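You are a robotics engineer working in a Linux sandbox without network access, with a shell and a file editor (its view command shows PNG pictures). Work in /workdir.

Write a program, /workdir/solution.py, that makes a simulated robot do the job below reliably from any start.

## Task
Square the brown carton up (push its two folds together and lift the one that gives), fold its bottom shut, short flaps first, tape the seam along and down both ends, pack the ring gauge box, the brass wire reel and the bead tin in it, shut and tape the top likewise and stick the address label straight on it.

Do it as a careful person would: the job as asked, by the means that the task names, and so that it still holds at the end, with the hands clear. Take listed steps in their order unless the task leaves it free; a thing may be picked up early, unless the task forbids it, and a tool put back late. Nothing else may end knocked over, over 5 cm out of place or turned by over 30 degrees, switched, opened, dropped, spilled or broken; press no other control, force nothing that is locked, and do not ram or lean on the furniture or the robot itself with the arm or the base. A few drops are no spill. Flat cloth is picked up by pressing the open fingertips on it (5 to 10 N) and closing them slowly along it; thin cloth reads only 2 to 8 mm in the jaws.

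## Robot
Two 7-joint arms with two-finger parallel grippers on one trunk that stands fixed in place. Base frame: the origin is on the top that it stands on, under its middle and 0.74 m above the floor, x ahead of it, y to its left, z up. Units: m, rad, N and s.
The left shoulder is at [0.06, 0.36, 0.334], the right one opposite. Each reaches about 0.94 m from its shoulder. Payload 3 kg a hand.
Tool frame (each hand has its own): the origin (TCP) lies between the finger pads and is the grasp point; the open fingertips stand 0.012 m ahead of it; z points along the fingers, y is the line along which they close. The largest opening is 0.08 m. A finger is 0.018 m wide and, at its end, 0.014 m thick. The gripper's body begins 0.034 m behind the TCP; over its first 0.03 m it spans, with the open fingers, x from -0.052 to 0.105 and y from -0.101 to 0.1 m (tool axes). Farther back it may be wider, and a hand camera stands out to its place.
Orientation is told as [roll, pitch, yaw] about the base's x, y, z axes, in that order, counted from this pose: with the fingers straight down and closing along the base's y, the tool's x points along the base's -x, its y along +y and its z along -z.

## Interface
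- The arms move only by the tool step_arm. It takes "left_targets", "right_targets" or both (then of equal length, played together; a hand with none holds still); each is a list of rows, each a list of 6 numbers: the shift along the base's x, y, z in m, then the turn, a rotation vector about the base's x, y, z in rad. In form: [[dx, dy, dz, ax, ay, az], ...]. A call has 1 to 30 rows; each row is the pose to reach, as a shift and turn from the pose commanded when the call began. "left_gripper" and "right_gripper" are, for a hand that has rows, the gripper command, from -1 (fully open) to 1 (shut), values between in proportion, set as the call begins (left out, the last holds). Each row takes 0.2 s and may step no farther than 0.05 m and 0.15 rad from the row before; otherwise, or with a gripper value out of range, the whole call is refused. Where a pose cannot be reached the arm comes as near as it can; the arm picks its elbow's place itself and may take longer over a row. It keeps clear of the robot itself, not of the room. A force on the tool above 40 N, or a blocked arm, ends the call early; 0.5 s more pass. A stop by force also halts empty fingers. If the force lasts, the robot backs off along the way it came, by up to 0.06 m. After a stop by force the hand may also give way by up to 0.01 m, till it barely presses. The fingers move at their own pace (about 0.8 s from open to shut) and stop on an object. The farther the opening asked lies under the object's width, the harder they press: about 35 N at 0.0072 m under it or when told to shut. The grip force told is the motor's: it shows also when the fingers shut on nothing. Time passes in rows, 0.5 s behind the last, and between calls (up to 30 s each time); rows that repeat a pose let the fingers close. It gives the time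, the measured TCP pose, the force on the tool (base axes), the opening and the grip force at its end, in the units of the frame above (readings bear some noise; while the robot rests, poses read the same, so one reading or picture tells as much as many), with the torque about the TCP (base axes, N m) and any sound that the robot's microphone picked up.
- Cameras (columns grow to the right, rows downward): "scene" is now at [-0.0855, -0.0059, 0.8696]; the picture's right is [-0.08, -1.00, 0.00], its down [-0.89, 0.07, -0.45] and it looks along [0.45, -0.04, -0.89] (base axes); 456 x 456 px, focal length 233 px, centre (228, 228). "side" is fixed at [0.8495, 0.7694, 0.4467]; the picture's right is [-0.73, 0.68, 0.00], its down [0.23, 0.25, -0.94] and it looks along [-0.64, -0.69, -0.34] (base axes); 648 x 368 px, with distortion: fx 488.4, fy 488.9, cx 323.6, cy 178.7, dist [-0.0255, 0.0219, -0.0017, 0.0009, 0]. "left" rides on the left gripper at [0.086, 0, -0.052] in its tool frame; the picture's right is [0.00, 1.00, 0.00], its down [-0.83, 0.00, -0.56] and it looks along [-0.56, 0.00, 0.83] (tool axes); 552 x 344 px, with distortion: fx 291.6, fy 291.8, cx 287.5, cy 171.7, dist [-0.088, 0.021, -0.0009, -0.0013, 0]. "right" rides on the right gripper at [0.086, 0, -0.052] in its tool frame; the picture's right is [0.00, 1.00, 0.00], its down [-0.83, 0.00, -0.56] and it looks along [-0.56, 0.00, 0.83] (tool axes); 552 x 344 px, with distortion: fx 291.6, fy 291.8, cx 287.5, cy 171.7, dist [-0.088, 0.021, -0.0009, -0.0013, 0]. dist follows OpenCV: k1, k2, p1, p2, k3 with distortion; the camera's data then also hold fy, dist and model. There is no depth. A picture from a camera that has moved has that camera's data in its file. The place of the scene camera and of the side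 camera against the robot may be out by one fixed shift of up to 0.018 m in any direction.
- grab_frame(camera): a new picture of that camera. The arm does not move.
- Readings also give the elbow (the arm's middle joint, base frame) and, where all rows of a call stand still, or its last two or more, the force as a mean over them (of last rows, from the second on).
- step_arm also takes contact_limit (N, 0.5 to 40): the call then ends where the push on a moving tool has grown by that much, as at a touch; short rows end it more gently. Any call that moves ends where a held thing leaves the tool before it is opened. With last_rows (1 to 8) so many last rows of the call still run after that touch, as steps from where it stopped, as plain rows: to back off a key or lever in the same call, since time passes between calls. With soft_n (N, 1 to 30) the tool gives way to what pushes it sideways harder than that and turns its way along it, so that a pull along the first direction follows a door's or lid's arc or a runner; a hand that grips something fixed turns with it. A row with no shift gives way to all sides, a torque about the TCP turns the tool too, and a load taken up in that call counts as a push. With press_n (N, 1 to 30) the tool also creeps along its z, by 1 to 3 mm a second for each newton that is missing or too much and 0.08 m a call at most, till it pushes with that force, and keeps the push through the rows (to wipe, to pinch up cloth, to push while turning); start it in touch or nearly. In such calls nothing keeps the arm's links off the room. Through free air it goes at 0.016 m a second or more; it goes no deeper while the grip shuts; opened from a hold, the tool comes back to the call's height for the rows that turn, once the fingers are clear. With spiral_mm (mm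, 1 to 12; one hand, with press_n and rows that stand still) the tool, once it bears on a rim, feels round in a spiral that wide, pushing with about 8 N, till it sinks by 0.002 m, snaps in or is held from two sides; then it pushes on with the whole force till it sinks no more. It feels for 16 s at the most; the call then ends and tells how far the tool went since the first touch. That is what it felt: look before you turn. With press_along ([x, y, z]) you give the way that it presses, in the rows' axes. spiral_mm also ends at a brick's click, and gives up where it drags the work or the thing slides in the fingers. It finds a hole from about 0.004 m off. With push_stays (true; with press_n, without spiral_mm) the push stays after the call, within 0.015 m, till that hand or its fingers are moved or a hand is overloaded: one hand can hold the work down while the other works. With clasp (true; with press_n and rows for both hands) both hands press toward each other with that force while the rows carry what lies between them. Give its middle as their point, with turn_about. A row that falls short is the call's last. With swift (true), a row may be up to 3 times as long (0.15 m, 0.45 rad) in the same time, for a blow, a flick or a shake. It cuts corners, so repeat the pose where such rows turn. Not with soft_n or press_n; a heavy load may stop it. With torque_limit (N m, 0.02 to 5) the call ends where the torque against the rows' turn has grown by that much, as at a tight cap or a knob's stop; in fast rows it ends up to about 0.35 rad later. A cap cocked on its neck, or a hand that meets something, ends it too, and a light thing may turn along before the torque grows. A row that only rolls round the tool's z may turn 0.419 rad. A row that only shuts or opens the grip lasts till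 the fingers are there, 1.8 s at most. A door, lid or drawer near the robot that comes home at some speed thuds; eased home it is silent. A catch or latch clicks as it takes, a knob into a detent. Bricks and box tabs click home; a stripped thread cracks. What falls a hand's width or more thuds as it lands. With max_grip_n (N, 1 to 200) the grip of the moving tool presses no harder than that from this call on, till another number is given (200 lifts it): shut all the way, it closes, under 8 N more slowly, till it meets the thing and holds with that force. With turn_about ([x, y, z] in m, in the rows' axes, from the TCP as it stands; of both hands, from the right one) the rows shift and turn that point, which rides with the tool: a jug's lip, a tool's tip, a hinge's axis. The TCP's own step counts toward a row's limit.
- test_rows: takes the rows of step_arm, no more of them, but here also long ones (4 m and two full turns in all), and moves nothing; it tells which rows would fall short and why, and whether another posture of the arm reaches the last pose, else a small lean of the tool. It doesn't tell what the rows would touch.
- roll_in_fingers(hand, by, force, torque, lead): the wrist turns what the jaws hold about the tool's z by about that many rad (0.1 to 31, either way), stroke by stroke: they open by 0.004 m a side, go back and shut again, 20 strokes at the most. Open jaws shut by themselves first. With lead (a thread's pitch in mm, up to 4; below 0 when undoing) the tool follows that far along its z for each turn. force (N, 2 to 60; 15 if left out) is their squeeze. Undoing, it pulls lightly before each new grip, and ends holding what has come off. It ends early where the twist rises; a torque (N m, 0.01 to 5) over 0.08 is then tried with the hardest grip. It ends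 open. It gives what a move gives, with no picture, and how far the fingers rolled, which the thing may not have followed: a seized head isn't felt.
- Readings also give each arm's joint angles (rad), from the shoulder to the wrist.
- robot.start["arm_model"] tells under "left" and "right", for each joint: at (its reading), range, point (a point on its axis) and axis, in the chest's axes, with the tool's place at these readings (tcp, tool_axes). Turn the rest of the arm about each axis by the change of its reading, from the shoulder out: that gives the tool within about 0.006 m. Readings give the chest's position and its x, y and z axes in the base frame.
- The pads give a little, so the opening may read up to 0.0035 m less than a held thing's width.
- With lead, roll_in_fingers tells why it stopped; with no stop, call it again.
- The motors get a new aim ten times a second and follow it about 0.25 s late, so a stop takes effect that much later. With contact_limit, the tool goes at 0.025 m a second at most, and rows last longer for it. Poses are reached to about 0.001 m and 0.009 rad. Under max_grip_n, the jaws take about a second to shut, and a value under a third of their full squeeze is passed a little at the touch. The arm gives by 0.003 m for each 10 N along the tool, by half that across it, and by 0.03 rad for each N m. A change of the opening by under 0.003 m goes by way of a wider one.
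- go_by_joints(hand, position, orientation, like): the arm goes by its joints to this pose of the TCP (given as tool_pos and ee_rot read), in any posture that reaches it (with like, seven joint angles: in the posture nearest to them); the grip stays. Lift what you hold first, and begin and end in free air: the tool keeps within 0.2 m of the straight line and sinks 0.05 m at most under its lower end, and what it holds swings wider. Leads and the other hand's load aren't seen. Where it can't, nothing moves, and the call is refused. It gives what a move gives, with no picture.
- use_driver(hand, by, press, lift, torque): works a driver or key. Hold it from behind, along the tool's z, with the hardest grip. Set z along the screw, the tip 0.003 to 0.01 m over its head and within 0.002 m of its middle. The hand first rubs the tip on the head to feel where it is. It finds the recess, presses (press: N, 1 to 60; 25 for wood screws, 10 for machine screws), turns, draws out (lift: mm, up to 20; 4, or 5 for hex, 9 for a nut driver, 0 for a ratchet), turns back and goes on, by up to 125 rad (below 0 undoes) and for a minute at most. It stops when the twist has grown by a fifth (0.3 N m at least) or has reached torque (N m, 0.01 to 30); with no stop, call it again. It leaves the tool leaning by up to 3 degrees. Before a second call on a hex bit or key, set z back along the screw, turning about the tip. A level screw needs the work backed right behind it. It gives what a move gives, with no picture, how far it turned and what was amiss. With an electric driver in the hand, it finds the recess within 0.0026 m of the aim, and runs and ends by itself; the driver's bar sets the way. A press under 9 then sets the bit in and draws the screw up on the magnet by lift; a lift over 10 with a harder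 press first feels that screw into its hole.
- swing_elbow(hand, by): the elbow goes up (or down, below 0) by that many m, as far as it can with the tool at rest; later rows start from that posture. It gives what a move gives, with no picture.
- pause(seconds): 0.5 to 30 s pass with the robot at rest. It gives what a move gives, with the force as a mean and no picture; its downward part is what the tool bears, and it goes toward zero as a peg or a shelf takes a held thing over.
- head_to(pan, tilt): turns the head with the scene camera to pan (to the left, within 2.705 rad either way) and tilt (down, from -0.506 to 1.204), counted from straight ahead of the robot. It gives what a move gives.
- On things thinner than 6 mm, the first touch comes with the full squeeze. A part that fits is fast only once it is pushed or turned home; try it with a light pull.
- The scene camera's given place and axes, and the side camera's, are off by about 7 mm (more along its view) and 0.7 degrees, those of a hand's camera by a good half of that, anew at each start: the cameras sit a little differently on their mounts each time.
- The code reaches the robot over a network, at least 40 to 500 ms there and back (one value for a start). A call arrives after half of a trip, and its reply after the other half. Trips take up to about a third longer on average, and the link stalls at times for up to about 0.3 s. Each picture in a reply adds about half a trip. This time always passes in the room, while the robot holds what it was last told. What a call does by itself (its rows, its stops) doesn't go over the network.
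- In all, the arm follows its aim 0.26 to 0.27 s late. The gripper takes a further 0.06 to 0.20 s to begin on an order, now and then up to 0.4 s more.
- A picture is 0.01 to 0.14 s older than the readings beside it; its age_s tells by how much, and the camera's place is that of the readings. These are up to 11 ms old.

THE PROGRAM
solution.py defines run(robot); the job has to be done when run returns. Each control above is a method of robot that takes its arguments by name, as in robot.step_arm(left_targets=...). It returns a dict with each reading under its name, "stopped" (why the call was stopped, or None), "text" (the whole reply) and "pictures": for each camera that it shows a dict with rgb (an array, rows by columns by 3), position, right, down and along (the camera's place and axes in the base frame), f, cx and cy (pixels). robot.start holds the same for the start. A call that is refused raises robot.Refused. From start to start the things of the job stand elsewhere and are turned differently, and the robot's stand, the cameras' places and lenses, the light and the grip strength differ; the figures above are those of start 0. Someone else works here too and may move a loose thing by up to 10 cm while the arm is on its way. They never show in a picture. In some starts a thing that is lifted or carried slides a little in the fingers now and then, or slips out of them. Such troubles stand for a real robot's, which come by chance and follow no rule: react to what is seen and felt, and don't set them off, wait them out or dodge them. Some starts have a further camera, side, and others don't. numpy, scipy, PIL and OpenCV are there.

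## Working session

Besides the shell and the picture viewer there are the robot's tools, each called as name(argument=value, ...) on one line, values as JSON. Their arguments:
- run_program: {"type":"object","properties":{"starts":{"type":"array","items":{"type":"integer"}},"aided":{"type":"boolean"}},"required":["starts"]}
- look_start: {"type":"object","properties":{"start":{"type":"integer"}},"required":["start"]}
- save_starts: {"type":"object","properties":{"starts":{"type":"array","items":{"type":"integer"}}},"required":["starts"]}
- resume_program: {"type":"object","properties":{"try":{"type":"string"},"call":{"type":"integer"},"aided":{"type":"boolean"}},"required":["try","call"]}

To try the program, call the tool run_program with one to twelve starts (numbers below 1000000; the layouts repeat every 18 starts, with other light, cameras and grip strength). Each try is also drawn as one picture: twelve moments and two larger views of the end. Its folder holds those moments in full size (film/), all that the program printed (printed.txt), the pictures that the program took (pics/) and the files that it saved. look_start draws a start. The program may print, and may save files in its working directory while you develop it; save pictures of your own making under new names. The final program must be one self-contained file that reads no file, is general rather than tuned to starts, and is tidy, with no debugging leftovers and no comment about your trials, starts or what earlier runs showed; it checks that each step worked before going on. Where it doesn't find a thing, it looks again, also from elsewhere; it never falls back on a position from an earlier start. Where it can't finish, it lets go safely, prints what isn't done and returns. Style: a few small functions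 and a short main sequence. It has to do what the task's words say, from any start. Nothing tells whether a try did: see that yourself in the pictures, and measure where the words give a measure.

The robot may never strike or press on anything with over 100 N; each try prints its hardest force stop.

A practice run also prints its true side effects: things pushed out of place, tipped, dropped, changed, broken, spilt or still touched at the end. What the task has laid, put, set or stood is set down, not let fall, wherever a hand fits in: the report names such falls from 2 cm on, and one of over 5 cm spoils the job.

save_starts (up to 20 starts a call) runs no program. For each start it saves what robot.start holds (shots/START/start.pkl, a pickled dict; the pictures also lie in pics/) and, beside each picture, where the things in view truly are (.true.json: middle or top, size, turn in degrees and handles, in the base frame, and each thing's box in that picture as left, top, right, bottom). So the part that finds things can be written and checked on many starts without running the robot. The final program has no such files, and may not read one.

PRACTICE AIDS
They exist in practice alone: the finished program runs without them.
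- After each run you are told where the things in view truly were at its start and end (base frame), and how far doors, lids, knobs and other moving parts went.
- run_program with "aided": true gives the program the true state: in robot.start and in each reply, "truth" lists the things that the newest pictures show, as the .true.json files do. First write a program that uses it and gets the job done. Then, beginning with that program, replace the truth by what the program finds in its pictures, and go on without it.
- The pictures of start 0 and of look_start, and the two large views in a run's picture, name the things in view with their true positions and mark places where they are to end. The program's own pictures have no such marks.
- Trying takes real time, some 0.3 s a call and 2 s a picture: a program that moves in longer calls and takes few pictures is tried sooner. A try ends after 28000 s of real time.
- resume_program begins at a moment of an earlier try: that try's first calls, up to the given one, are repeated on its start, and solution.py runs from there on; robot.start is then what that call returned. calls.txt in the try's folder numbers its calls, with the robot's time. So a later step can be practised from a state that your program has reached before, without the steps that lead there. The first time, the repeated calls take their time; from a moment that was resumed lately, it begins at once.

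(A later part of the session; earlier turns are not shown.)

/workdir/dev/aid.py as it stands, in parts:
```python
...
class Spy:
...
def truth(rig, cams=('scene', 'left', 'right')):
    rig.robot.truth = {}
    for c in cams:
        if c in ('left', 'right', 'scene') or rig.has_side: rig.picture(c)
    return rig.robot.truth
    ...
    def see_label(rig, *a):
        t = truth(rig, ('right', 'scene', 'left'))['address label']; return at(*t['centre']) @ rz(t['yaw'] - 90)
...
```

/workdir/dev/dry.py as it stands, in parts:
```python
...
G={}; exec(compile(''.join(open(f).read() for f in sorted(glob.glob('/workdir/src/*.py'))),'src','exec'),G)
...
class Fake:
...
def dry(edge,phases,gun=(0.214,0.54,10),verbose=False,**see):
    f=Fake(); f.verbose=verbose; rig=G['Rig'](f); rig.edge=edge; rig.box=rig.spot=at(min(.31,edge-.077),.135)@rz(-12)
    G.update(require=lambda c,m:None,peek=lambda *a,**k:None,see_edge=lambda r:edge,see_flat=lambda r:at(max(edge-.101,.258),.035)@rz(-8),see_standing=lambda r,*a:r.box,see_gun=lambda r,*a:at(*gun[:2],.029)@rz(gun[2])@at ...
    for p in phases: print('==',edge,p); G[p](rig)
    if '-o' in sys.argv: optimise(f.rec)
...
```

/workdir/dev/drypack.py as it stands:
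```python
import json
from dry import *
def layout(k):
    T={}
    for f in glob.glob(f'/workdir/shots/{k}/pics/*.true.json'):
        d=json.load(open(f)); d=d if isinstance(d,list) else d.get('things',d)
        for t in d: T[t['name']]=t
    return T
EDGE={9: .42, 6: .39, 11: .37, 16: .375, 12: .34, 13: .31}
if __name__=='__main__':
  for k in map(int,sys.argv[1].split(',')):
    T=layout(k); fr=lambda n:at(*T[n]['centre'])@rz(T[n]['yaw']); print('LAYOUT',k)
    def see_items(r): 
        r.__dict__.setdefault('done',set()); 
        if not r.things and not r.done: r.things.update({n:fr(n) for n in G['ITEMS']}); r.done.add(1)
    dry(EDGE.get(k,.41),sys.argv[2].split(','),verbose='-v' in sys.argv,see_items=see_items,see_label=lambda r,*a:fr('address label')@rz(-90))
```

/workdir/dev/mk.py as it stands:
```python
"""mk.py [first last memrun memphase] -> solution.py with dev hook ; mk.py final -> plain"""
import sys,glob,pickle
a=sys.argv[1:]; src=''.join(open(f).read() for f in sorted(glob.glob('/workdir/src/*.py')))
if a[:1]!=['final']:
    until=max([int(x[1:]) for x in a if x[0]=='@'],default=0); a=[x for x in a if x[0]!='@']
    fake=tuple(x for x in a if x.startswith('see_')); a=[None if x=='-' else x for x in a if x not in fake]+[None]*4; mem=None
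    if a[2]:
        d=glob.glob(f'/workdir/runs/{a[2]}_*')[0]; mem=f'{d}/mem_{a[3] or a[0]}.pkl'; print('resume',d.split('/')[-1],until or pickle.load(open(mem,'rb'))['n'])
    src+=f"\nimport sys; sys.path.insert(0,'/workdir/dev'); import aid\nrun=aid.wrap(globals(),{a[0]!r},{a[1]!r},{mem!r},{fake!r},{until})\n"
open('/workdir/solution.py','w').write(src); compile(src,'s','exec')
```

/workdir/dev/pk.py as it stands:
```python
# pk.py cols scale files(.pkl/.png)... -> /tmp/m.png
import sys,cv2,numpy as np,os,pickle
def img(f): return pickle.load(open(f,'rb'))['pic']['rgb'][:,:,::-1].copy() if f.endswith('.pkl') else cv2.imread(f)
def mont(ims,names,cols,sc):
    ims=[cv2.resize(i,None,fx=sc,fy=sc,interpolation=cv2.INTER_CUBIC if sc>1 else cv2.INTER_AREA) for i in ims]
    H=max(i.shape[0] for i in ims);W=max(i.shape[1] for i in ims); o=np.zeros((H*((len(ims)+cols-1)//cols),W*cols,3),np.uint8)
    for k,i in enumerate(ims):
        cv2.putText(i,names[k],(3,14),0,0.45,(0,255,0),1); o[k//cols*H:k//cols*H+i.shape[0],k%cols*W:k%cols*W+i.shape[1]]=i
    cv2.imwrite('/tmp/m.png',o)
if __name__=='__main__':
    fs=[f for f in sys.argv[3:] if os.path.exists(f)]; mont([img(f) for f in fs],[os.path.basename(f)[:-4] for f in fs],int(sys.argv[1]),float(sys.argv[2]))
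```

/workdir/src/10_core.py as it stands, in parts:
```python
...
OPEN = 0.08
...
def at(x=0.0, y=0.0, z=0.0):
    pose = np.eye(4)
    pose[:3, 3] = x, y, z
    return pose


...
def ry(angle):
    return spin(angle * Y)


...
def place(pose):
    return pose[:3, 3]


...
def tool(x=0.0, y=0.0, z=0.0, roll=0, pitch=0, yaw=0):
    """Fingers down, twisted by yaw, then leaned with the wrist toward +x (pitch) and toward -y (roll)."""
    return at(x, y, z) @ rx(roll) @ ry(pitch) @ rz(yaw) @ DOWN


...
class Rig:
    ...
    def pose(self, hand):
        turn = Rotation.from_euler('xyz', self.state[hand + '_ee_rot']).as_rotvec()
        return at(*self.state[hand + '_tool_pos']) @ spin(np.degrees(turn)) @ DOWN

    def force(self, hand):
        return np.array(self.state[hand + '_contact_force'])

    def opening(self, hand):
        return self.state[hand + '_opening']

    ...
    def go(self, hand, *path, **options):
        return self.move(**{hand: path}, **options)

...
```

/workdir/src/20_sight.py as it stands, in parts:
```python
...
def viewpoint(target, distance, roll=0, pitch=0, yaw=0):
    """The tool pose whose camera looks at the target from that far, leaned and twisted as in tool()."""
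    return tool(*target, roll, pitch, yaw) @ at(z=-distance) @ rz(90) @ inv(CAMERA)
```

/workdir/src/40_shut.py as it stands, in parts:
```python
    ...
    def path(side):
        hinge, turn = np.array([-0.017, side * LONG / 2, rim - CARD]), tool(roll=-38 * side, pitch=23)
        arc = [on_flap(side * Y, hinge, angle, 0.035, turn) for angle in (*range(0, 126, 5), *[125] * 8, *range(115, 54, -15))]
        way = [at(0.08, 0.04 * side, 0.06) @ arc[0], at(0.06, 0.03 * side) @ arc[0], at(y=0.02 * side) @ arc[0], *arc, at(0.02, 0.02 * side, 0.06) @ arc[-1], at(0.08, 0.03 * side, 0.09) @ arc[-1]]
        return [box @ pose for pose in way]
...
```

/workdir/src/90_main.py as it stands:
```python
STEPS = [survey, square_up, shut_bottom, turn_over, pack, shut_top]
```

```bash
cd /workdir; cat > src/70_label.py <<'E'
# ---------------------------------------------------------------- the label
# Its frame lies in its middle, with x toward the end that stands out of the feeder.

ON_LABEL = tool(0.049, 0, 0.001, pitch=52, yaw=90)


def take_label(rig):
    rig.go('right', viewpoint((0.1, -0.14, 0.075), 0.3, pitch=35), grip=OPEN)
    label = see_label(rig)
    grip = label @ ON_LABEL
    rig.go('right', label @ at(0.1, 0, 0.1) @ ON_LABEL, label @ at(0.045, 0, 0.006) @ ON_LABEL, grip=0.03)
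    lookat(rig, grip, 'a')
    rig.go('right', label @ at(0.02, 0, 0.006) @ ON_LABEL, grip, step=0.005)
    lookat(rig, grip, 'b')
    rig.grip('right', 0)
    lookat(rig, grip, 'c')
    rig.go('right', label @ at(0.03, 0, 0.01) @ ON_LABEL, step=0.005)
    lookat(rig, grip, 'd')
    rig.go('right', label @ at(0.1, 0, 0.04) @ ON_LABEL, step=0.005)
    lookat(rig, grip, 'e')
    rig.go('right', label @ at(0.15, 0, 0.12) @ ON_LABEL, step=0.01)
    lookat(rig, rig.pose('right'), 'f')
    rig.go('right', label @ at(0.2, 0, 0.12) @ at(0.049) @ ry(25) @ at(-0.049) @ ON_LABEL, step=0.01)
    lookat(rig, rig.pose('right'), 'g')


def lookat(rig, pose, tag):
    rig.go('left', viewpoint(place(pose) - 0.02 * X, 0.28, roll=-60, pitch=25))
    T = truth(rig, ('left', 'right', 'side'))
    print(tag, rig.robot.n, T.get('address label'), rig.opening('right'), rig.force('right'))


E
echo "STEPS = [survey, square_up, shut_bottom, turn_over, pack, shut_top, take_label]" > src/90_main.py
cat > /tmp/a.py <<'E'
import sys; sys.path.insert(0,'/workdir/dev')
from drypack import *
G['truth']=lambda *a:{}; G['print']=lambda *a:None; G['Rig'].robot=None
import types
Fake.n=0
dry(.41,['take_label'],verbose=True,see_label=lambda r:at(.08,-.13,.075))
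E
python /tmp/a.py | cut -c1-200; python dev/mk.py take_label take_label
```

```text
== 0.41 take_label
take_label:654 R m=0.56(j4) gap=0.084 hand-l5b q=[0.2 0.1 0.3 2.4 0.5 1.7 0.3]
take_label:657 R m=0.31(j4) gap=0.088 hand-l5b q=[0.3 0.2 0.5 2.7 0.6 1.0 -1.3]
lookat:674 L m=0.49(j4) gap=0.091 cam-l5b q=[0.4 0.3 0.3 2.4 1.0 1.4 -0.7]
take_label:659 R m=0.22(j4) gap=0.067 cam-base q=[0.3 0.2 0.5 2.8 0.7 1.0 -1.3]
lookat:674 L m=0.59(j4) gap=0.091 cam-l5b q=[0.4 0.3 0.3 2.4 1.0 1.4 -0.7]
take_label:661 R m=0.22(j4) gap=0.067 cam-base q=[0.3 0.2 0.5 2.8 0.7 1.0 -1.3]
lookat:674 L m=0.59(j4) gap=0.091 cam-l5b q=[0.4 0.3 0.3 2.4 1.0 1.4 -0.7]
take_label:663 R m=0.23(j4) gap=0.070 cam-base q=[0.3 0.2 0.5 2.8 0.6 1.0 -1.3]
lookat:674 L m=0.59(j4) gap=0.091 cam-l5b q=[0.4 0.3 0.3 2.4 1.0 1.4 -0.7]
take_label:665 R m=0.28(j4) gap=0.091 cam-base q=[0.2 0.2 0.4 2.6 0.5 1.2 -1.3]
lookat:674 L m=0.59(j4) gap=0.091 cam-l5b q=[0.4 0.3 0.3 2.4 1.0 1.4 -0.7]
take_label:667 R m=0.43(j4) gap=0.095 cam-l5b q=[0.2 0.0 0.4 2.5 0.4 1.5 -1.2]
lookat:674 L m=0.65(j4) gap=0.091 cam-l5b q=[0.3 0.3 0.2 2.0 0.9 1.8 -0.5]
take_label:669 R m=0.63(j4) gap=0.095 cam-l5b q=[0.1 0.4 0.3 2.1 0.4 1.9 -1.2]
lookat:674 L m=1.09(j4) gap=0.093 cam-l5b q=[0.2 0.4 0.2 1.9 0.9 1.8 -0.4]
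```

run_program(starts=[7], aided=true)

```text
start 7: the program ran to its end; ended at 30 s after 23 calls; force stops 0; side effects: kit label is still touched; picture: runs/035_start7/film.png
truly, at the start (base frame, m): brown carton middle [0.254, 0.135, 0.002], turned 90.0 degrees; ring gauge box middle [0.279, -0.278, 0.019], turned -148.0 degrees; brown carton inside top [0.299, 0.135, 0.079], turned 90.0 degrees; brass wire reel middle [0.27, -0.184, 0.017], turned -148.0 degrees; bead tin middle [0.197, -0.229, 0.018], turned -148.0 degrees; address label middle [0.08, -0.13, 0.075], turned 90.0 degrees; brown carton front bottom flap middle [0.343, 0.135, 0.002], turned to 0.0 degrees (shut 90.0, open 0.0); brown carton left bottom flap middle [0.339, 0.105, 0.008], turned to 0.0 degrees (shut 90.0, open 0.0); brown carton back bottom flap middle [0.343, 0.285, 0.011], turned to 0.0 degrees (shut 90.0, open 0.0); brown carton left wall middle [0.254, 0.105, 0.008], turned to 2.0 degrees (shut 90.0, open 0.0)
truly, at the end (base frame, m): brown carton middle [0.254, 0.135, 0.002], turned 90.0 degrees; ring gauge box middle [0.279, -0.278, 0.019], turned -148.0 degrees; brass wire reel middle [0.27, -0.184, 0.017], turned -148.0 degrees; bead tin middle [0.197, -0.229, 0.018], turned -148.0 degrees; address label middle [0.117, -0.132, 0.091], turned 90.0 degrees; label feeder middle [0.054, -0.13, 0.038], turned 90.0 degrees; picking tray middle [0.255, -0.24, 0.006], turned -148.0 degrees; brown carton left wall middle [0.254, 0.105, 0.008], turned to 2.0 degrees (shut 90.0, open 0.0); brown carton left top flap middle [0.169, 0.105, 0.008], turned to 0.0 degrees (shut 90.0, open 0.0); brown carton front top flap middle [0.165, 0.135,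 0.002], turned to 0.0 degrees (shut 90.0, open 0.0); brown carton left bottom flap middle [0.339, 0.105, 0.008], turned to 0.0 degrees (shut 90.0, open 0.0); brown carton front bottom flap middle [0.343, 0.135, 0.002], turned to 0.0 degrees (shut 90.0, open 0.0); brown carton back wall middle [0.254, 0.285, 0.011], turned to 178.0 degrees (shut 90.0, open 0.0); brown carton back top flap middle [0.165, 0.285, 0.011], turned to 0.0 degrees (shut 90.0, open 0.0); brown carton back bottom flap middle [0.343, 0.285, 0.011], turned to 0.0 degrees (shut 90.0, open 0.0); carton leaflet middle [-0.183, 0.194, 0.133], turned 92.0 degrees
truly, parts that move: brown carton front bottom flap turns from 90 (shut) to 0 (open) degrees: 0 at the start, 0 to 0 on the way, 0 at the end; brown carton left bottom flap turns from 90 (shut) to 0 (open) degrees: 0 at the start, 0 to 0 on the way, 0 at the end; brown carton back bottom flap turns from 90 (shut) to 0 (open) degrees: 0 at the start, 0 to 0 on the way, 0 at the end; brown carton left wall turns from 90 (shut) to 0 (open) degrees: 2 at the start, 2 to 2 on the way, 2 at the end; brown carton left top flap turns from 90 (shut) to 0 (open) degrees: 0 at the start, 0 to 0 on the way, 0 at the end; brown carton front top flap turns from 90 (shut) to 0 (open) degrees: 0 at the start, 0 to 0 on the way, 0 at the end; brown carton back top flap turns from 90 (shut) to 0 (open) degrees: 0 at the start, 0 to 0 on the way, 0 at the end; brown carton back wall turns from 90 (shut) to 0 (open) degrees: 178 at the start, 178 to 178 on the way, 178 at the end
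== take_label at call 0
a 9 {'name': 'address label', 'centre': [0.08, -0.13, 0.075], 'size': [0.076, 0.114, 0.0], 'yaw': 90.0, 'tilt': 0, 'foot_top_z': [0.075, 0.076]} 0.0296 [ 0.7 -0.2  0. ]
b 14 {'name': 'address label', 'centre': [0.08, -0.13, 0.075], 'size': [0.076, 0.114, 0.0], 'yaw': 90.0, 'tilt': 0, 'foot_top_z': [0.075, 0.076]} 0.0296 [-0.2  0.1  0. ]
c 19 {'name': 'address label', 'centre': [0.08, -0.13, 0.078], 'size': [0.076, 0.114, 0.0], 'yaw': 90.0, 'tilt': 0, 'foot_top_z': [0.075, 0.081]} 0.009 [-3.3 -0.6 24.2]
FAILED at call 21: Trouble('a move was stopped in row 1 (right hand): the held thing left the tool; the commanded pose is now the measured one') require:26 <- move:179 <- go:187 <- lookat:674 <- take_label:664
   [23] final backb=0 backt=0 backW=178 frontb=0 frontt=0 leftb=0 leftt=0 leftW=2 ([0.254, 0.135, 0.002], 90.0, 0) None
```

```bash
cd /workdir; cat runs/035_start7/log.txt | grep -v pic | cut -c1-200; python dev/pk.py 3 1 runs/035_start7/p007* runs/035_start7/p012* runs/035_start7/p017* runs/035_start7/p013* runs/035_start7/p018* runs/035_start7/p023*
```

```text
== take_label
[1] st13 R p=[0.2543 -0.1399 0.2219] F=[0.9 0.5 -0.5] T=[0.0 0.0 -0.0] o=0.0799 q=[0.3 0.1 0.2 2.4 0.5 1.8 0.3]  
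[5] st18 R p=[0.1733 -0.1308 0.082] F=[0.1 -0.7 0.3] T=[-0.0 -0.1 0.0] o=0.0296 q=[0.4 0.2 0.4 2.7 0.6 1.1 -1.3]  
[6] st15 L p=[0.2259 0.0029 0.1529] F=[0.2 0.7 -0.3] T=[-0.0 -0.0 0.0] o=0.0802 q=[0.3 0.3 0.3 2.4 1.0 1.4 -0.7]  
[10] st10 R p=[0.1291 -0.1286 0.0758] F=[-0.3 0.3 0.1] T=[0.0 -0.0 0.0] o=0.0296 q=[0.4 0.2 0.5 2.8 0.7 1.0 -1.4]  
[11] st1 L p=[0.2272 0.0021 0.1529] F=[0.6 0.1 -0.1] T=[0.0 -0.0 0.0] o=0.0802 q=[0.3 0.3 0.3 2.4 1.0 1.4 -0.7]  
[15] st5 R p=[0.1297 -0.1283 0.0816] F=[-3.4 -1.6 23.8] T=[0.0 0.8 -0.1] o=0.009 q=[0.4 0.2 0.4 2.8 0.7 1.0 -1.3]  
[16] st1 L p=[0.2263 0.0035 0.152] F=[0.1 -0.8 -0.4] T=[-0.0 -0.0 -0.0] o=0.0802 q=[0.3 0.3 0.3 2.4 1.0 1.4 -0.7]  
[20] st7 R p=[0.1601 -0.131 0.0852] F=[0.0 0.0 -0.6] T=[0.0 0.0 -0.0] o=0.0 q=[0.4 0.1 0.4 2.8 0.6 1.0 -1.3]  
[21] st1 L p=[0.2262 0.0035 0.1519] F=[-0.1 -0.4 -0.3] T=[-0.0 -0.0 -0.0] o=0.0802 q=[0.3 0.3 0.3 2.4 1.0 1.4 -0.7] stopped in row 1 (right hand): the held thing left the tool 
   [23] final backb=0 backt=0 backW=178 frontb=0 frontt=0 leftb=0 leftt=0 leftW=2 ([0.254, 0.135, 0.002], 90.0, 0) None
```

View /tmp/m.png

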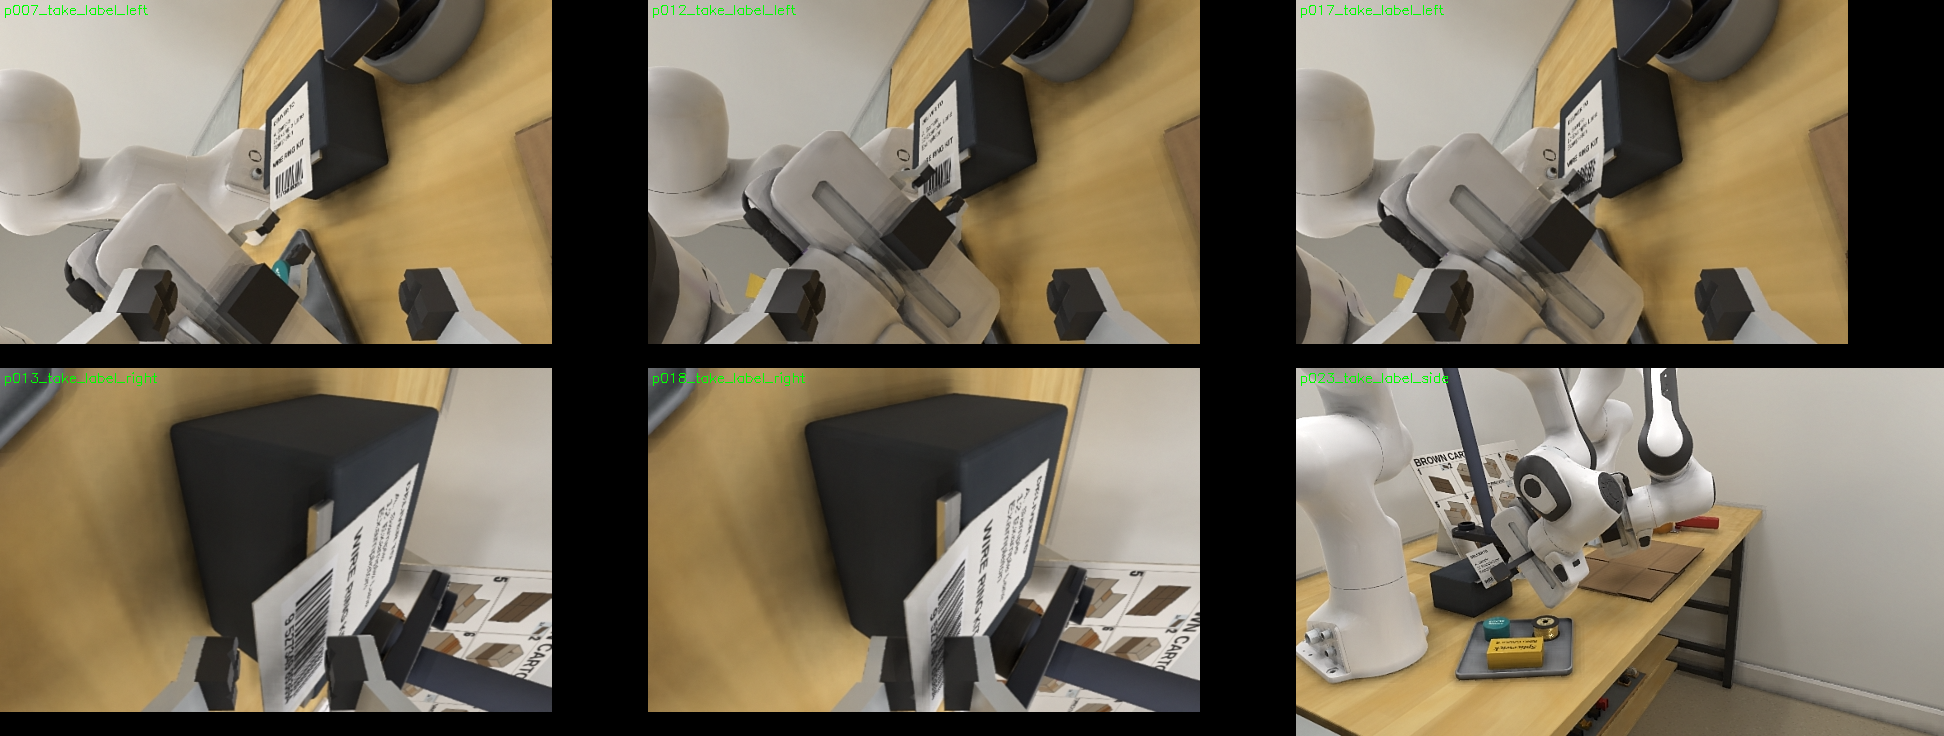

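```bash
cd /workdir; ls; ls src dev runs | head -100; wc -l src/*
```

```text
dev
pics
runs
shots
solution.py
src
start0
dev:
__pycache__
aid.py
box.py
crop.py
dry.py
drypack.py
fit.py
geo.py
kin.py
lib.py
mk.py
mont.py
pk.py
vis.py

runs:
002_start0
003_start0
004_start0
005_start0
006_start0
007_start0
008_start7
009_start7
010_start7
011_start7
012_start7
013_start7
014_start7
015_start7
016_start7
017_start7
018_start7
019_start7
020_start7
021_start7
022_start7
023_start7
024_start7
025_start7
026_start7
027_start13
027_start7
028_start13
028_start7
029_start7
030_start7
031_start7
032_start7
033_start7
034_start7
035_start7

src:
10_core.py
20_sight.py
30_square.py
40_shut.py
50_turn.py
60_pack.py
70_label.py
90_main.py
  217 src/10_core.py
   10 src/20_sight.py
  103 src/30_square.py
  153 src/40_shut.py
   69 src/50_turn.py
   94 src/60_pack.py
   32 src/70_label.py
    1 src/90_main.py
  679 total
```

```bash
cd /workdir; cat src/10_core.py src/20_sight.py src/30_square.py
```

```text
"""Squares a flat carton up, shuts and tapes its bottom, packs it, shuts and tapes its top and labels it.

Poses are 4 x 4 matrices in the base frame; lengths are in m and angles in degrees.
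"""
import cv2
import numpy as np
from scipy.optimize import least_squares
from scipy.spatial.transform import Rotation

LONG, WIDE, WALL, FLAP, CARD = 0.21, 0.15, 0.101, 0.075, 0.004
X, Y, Z = np.eye(3)
DOWN = np.diag([-1.0, 1.0, -1.0, 1.0])
SIDE = {'left': 1, 'right': -1}
SHOULDER = {'left': np.array([0.06, 0.36, 0.334]), 'right': np.array([0.06, -0.36, 0.334])}
ITEMS = {'ring gauge box': (0.085, 0.045, 0.03), 'bead tin': (0.047, 0.047, 0.028), 'brass wire reel': (0.05, 0.05, 0.026)}
OPEN = 0.08
PARK_JOINTS = [-0.06, -0.38, 0.06, 2.48, 0.02, 1.05, -0.02]


class Trouble(Exception):
    """A step did not work."""


def require(condition, message):
    if not condition:
        raise Trouble(message)


# ---------------------------------------------------------------- geometry

def sin(angle):
    return np.sin(np.radians(angle))


def cos(angle):
    return np.cos(np.radians(angle))


def at(x=0.0, y=0.0, z=0.0):
    pose = np.eye(4)
    pose[:3, 3] = x, y, z
    return pose


def spin(vector):
    """The turn by a rotation vector given in degrees."""
    pose = np.eye(4)
    pose[:3, :3] = Rotation.from_rotvec(np.radians(vector)).as_matrix()
    return pose


def rx(angle):
    return spin(angle * X)


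def ry(angle):
    return spin(angle * Y)


def rz(angle):
    return spin(angle * Z)


def inv(pose):
    return np.linalg.inv(pose)


def place(pose):
    return pose[:3, 3]


def heading(pose):
    return np.degrees(np.arctan2(pose[1, 0], pose[0, 0]))


def apart(a, b):
    """Distance and angle between two poses."""
    turn = Rotation.from_matrix(a[:3, :3].T @ b[:3, :3]).magnitude()
    return np.linalg.norm(place(a) - place(b)), np.degrees(turn)


def tool(x=0.0, y=0.0, z=0.0, roll=0, pitch=0, yaw=0):
    """Fingers down, twisted by yaw, then leaned with the wrist toward +x (pitch) and toward -y (roll)."""
    return at(x, y, z) @ rx(roll) @ ry(pitch) @ rz(yaw) @ DOWN


def raised(pose, height):
    return at(z=height) @ pose


def backed(pose, distance):
    return pose @ at(z=-distance)


def touching(point, normal, turn, opening=0.0):
    """The tool pose, turned as given, whose fingertips touch a plane at that point."""
    side = np.clip(-6 * turn[:3, :3].T @ normal, -1, 1)
    return at(*point) @ turn @ at(-0.009 * side[0], -(0.014 + opening / 2) * side[1], -0.012)


def unwound(hand, pose):
    """Place, lean and twist of a tool pose; the twist is counted within the range of that hand's wrist."""
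    axis = np.cross(-Z, pose[:3, 2])
    lean = axis / max(np.linalg.norm(axis), 1e-9) * np.degrees(np.arccos(np.clip(-pose[2, 2], -1, 1)))
    middle = -70 * SIDE[hand]
    twist = (heading(spin(-lean) @ pose @ DOWN) - middle + 180) % 360 - 180 + middle
    return np.r_[place(pose), lean, twist]


def wound(vector):
    return at(*vector[:3]) @ spin(vector[3:6]) @ rz(vector[6]) @ DOWN


# ---------------------------------------------------------------- the robot

class Rig:
    """The robot, moved by absolute poses."""

    def __init__(self, robot):
        self.robot = robot
        self.state = robot.start

    def call(self, control, **arguments):
        self.state = getattr(self.robot, control)(**arguments)

    def pose(self, hand):
        turn = Rotation.from_euler('xyz', self.state[hand + '_ee_rot']).as_rotvec()
        return at(*self.state[hand + '_tool_pos']) @ spin(np.degrees(turn)) @ DOWN

    def force(self, hand):
        return np.array(self.state[hand + '_contact_force'])

    def opening(self, hand):
        return self.state[hand + '_opening']

    def aim(self, hand):
        """The commanded pose: the measured one without what the arm gives under its load."""
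        pose, force = self.pose(hand), self.force(hand)
        give = 0.00015 * (force + pose[:3, 2] * (force @ pose[:3, 2]))
        return at(*-give) @ pose

    def rows(self, paths, step, swing):
        """One call's rows toward the waypoints; those that it reaches are taken off the paths."""
        start = {hand: self.aim(hand) for hand in paths}
        last = {hand: unwound(hand, start[hand]) for hand in paths}
        rows = {hand: [] for hand in paths}
        count = 0
        while all(paths.values()):
            way = {hand: 0 * last[hand] if path[0] is None else unwound(hand, path[0]) - last[hand]
                   for hand, path in paths.items()}
            parts = 1 + int(max(max(np.linalg.norm(w[:3]) / step, (np.linalg.norm(w[3:6]) + abs(w[6])) / swing)
                                for w in way.values()))
            for _ in range(parts):
                ahead = {hand: wound(last[hand] + way[hand] / parts) for hand in paths}
                if count == 30 or any(apart(ahead[hand], start[hand])[1] > 160 for hand in paths):
                    return rows, last
                count += 1
                for hand in paths:
                    last[hand] = last[hand] + way[hand] / parts
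                    turn = Rotation.from_matrix(ahead[hand][:3, :3] @ start[hand][:3, :3].T).as_rotvec()
                    rows[hand].append(np.r_[place(ahead[hand]) - place(start[hand]), turn].tolist())
            for path in paths.values():
                path.pop(0)
        return rows, last

    def move(self, left=None, right=None, grip=None, step=0.04, swing=7.5, **options):
        """Moves the hands through their waypoints (None holds still for a row); False if a touch ended it."""
        paths = {hand: list(path) for hand, path in (('left', left), ('right', right)) if path is not None}
        longest = max(map(len, paths.values()))
        for path in paths.values():
            path += [None] * (longest - len(path))
        if grip is not None:
            openings = grip if isinstance(grip, dict) else dict.fromkeys(paths, grip)
            options.update({hand + '_gripper': 1 - 2 * opening / OPEN for hand, opening in openings.items()})
        while all(paths.values()):
            rows, ends = self.rows(paths, step, swing)
            self.call('step_arm', **{hand + '_targets': rows[hand] for hand in rows}, **options)
            if self.state['stopped']:
                require('as was asked' in self.state['stopped'], 'a move was ' + self.state['stopped'])
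                return False
            for hand in paths:
                distance, angle = apart(self.pose(hand), wound(ends[hand]))
                require('press_n' in options or (distance < 0.012 and angle < 5), f'the {hand} hand fell short')
        return True

    def go(self, hand, *path, **options):
        return self.move(**{hand: path}, **options)

    def grip(self, hand, opening, **options):
        self.go(hand, *[None] * 5, grip=opening, **options)
        return self.opening(hand)

    def posture(self, hand, pose, joints):
        """Goes to a pose nearby in the arm's posture nearest to these joint angles, in stages if need be."""
        angles = Rotation.from_matrix((pose @ DOWN)[:3, :3]).as_euler('xyz')
        start = np.array(self.state[hand + '_joint angles'])
        for part in (1, 0.3, 0.5, 0.75, 1):
            try:
                self.call('go_by_joints', hand=hand, position=place(pose).tolist(), orientation=angles.tolist(),
                          like=(start + part * (joints - start)).tolist())
            except self.robot.Refused:
                continue
            if part == 1:
                return
        self.go(hand, pose)

    def park(self, *hands):
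        poses = {hand: tool(0.48, 0.36 * SIDE[hand], 0.33) for hand in hands}
        self.move(**{hand: [pose] for hand, pose in poses.items()}, grip=OPEN)
        for hand in hands:
            if np.abs(np.subtract(self.state[hand + '_joint angles'], PARK_JOINTS)).max() > 0.25:
                self.posture(hand, poses[hand], PARK_JOINTS)

    def picture(self, camera):
        return self.robot.grab_frame(camera=camera)['pictures'][camera]


# ---------------------------------------------------------------- sight

CAMERA = at(0.086, 0, -0.052) @ ry(-34.2) @ rz(90)


def viewpoint(target, distance, roll=0, pitch=0, yaw=0):
    """The tool pose whose camera looks at the target from that far, leaned and twisted as in tool()."""
    return tool(*target, roll, pitch, yaw) @ at(z=-distance) @ rz(90) @ inv(CAMERA)


# ---------------------------------------------------------------- squaring up
# The frame of the flat carton lies on its right fold, with x toward the bottom flaps and y toward the left fold.

FLAP_TIP = WALL / 2 + FLAP


def survey(rig):
    rig.move(left=[viewpoint((0.25, 0.3, 0), 0.45, pitch=10)], right=[viewpoint((0.22, -0.1, 0), 0.45, pitch=10)],
             grip=OPEN)
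    rig.edge = see_edge(rig)
    rig.spot = at(min(0.31, rig.edge - 0.077), 0.135) @ rz(-12)


def look_at_flat(rig):
    rig.move(left=[viewpoint((0.27, 0.22, 0), 0.4, pitch=10)], right=[viewpoint((0.22, -0.1, 0), 0.45, pitch=10)])
    return see_flat(rig)


def drag_to_edge(rig):
    """Slides the flat carton under two fingertips until its bottom flaps stand over the table's edge."""
    goal = at(max(rig.edge - 0.101, 0.258), 0.035) @ rz(-8)
    press = tool(0, 0.14, 0.023, yaw=90)
    for _ in range(5):
        flat = look_at_flat(rig)
        distance, angle = apart(flat, goal)
        if distance < 0.008 and angle < 2.5:
            return flat
        rig.move(left=[tool(0.48, 0.4, 0.33)], right=[raised(flat @ press, 0.12), raised(flat @ press, 0.02)], grip=OPEN)
        rig.go('right', flat @ press, step=0.005)
        rig.go('right', *[None] * 6, goal @ press, step=0.012, swing=3, press_n=8)
        rig.go('right', raised(goal @ press, 0.12))
    raise Trouble('the flat carton does not slide to the edge')


def at_left_fold(flat, shear, above=0.002):
    """The left fingers against the left fold of a carton opened by that angle."""
    lever = WIDE if shear < 90 else 0.127
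    across = LONG + lever * cos(shear) + CARD * sin(shear) + 0.014
    return flat @ tool(0, across, max(0.0168, WIDE * sin(shear) + above), pitch=27)


def squeeze(rig, flat):
    """Pushes the two folds together and lifts the left one; gives the carton's frame as the fingers felt it."""
    stop = tool(0, -0.009, 0.0143, yaw=90)
    left, right = flat @ at(y=0.012) @ at_left_fold(at(), 0), flat @ at(y=-0.012) @ stop
    rig.move([raised(left, 0.12), raised(left, 0.015)], [raised(right, 0.12), raised(right, 0.015)], grip=0)
    rig.move([left], [right], step=0.004)
    rig.move([None] * 12, [None], clasp=True, press_n=20)
    felt = place(inv(flat) @ (rig.pose('left') + rig.pose('right') - left - right))[1] / 2
    flat = flat @ at(y=felt)
    for shears, force in ((range(2, 15, 2), 20), (range(14, 27, 2), 10)):
        path = [at_left_fold(flat, shear, 0.011) for shear in shears]
        offset = at(*(place(rig.aim('left')) - place(path[0]))[:2])
        rig.move([offset @ pose for pose in path], [None], clasp=True, press_n=force)
    rig.move([at_left_fold(flat, shear, 0.008) for shear in range(29, 51, 3)] + [None] * 15, [flat @ stop])
    rig.go('left', *[at_left_fold(flat, shear) for shear in range(46, 17, -4)])
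    return flat


def flap_grip(flat):
    """The right hand, level, at the free edge of the lower long flap."""
    return flat @ at(FLAP_TIP - 0.005, 0.12, CARD / 2) @ rz(-23) @ tool(pitch=90, yaw=90)


def open_fully(rig, flat):
    """Holds the lower flap and pushes the left fold past square, so that the walls spring back to square."""
    grip = flap_grip(flat)
    rig.go('right', flat @ tool(0, -0.02, 0.08, yaw=90), flat @ tool(0.16, -0.02, 0.15, pitch=30, yaw=90),
           raised(backed(grip, 0.04), 0.12), grip=0.02)
    rig.posture('right', raised(backed(grip, 0.04), 0.08), [0.6, 1.3, -0.1, 1.0, 1.3, 1.9, -0.8])
    rig.go('right', backed(grip, 0.035), step=0.02)
    rig.go('right', grip, step=0.008)
    require(rig.grip('right', 0) > 0.0003, 'the lower flap is not in the fingers')
    rig.go('left', *[at_left_fold(flat, shear) for shear in range(18, 135, 4)], None)
    rig.call('pause', seconds=15)
    rig.go('left', *[at_left_fold(flat, shear) for shear in range(124, 79, -6)])
    rig.go('left', raised(at(y=0.03) @ rig.pose('left'), 0.05), tool(0.48, 0.4, 0.33))


def stand_up(rig, lying, upright, lift):
    """Turns the carton that the right hand holds by a flap from one pose to the other and sets it down."""
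    held = inv(lying) @ rig.pose('right')
    start, end = lying @ held, upright @ held
    path = []
    for part in (0, 0.1, 0.2, 0.35, 0.5, 0.75, 1):
        pose = wound(unwound('right', start) * (1 - part) + unwound('right', end) * part)
        pose[2, 3] = lift(90 * part)
        path.append(pose)
    rig.go('right', *path, raised(end, 0.008), step=0.025, swing=5)
    rig.go('right', raised(end, -0.004), step=0.002, contact_limit=3)


def square_up(rig):
    flat = squeeze(rig, drag_to_edge(rig))
    open_fully(rig, flat)
    upright = rig.spot @ at(WIDE / 2 + CARD, -LONG / 2, FLAP_TIP + 0.0015) @ ry(-90)
    stand_up(rig, flat, upright, lambda turned: 0.03 + 0.246 * sin(turned))
    rig.grip('right', 0.03)
    rig.go('right', backed(rig.pose('right'), 0.06))
    rig.park('left', 'right')
    rig.box = rig.spot
```

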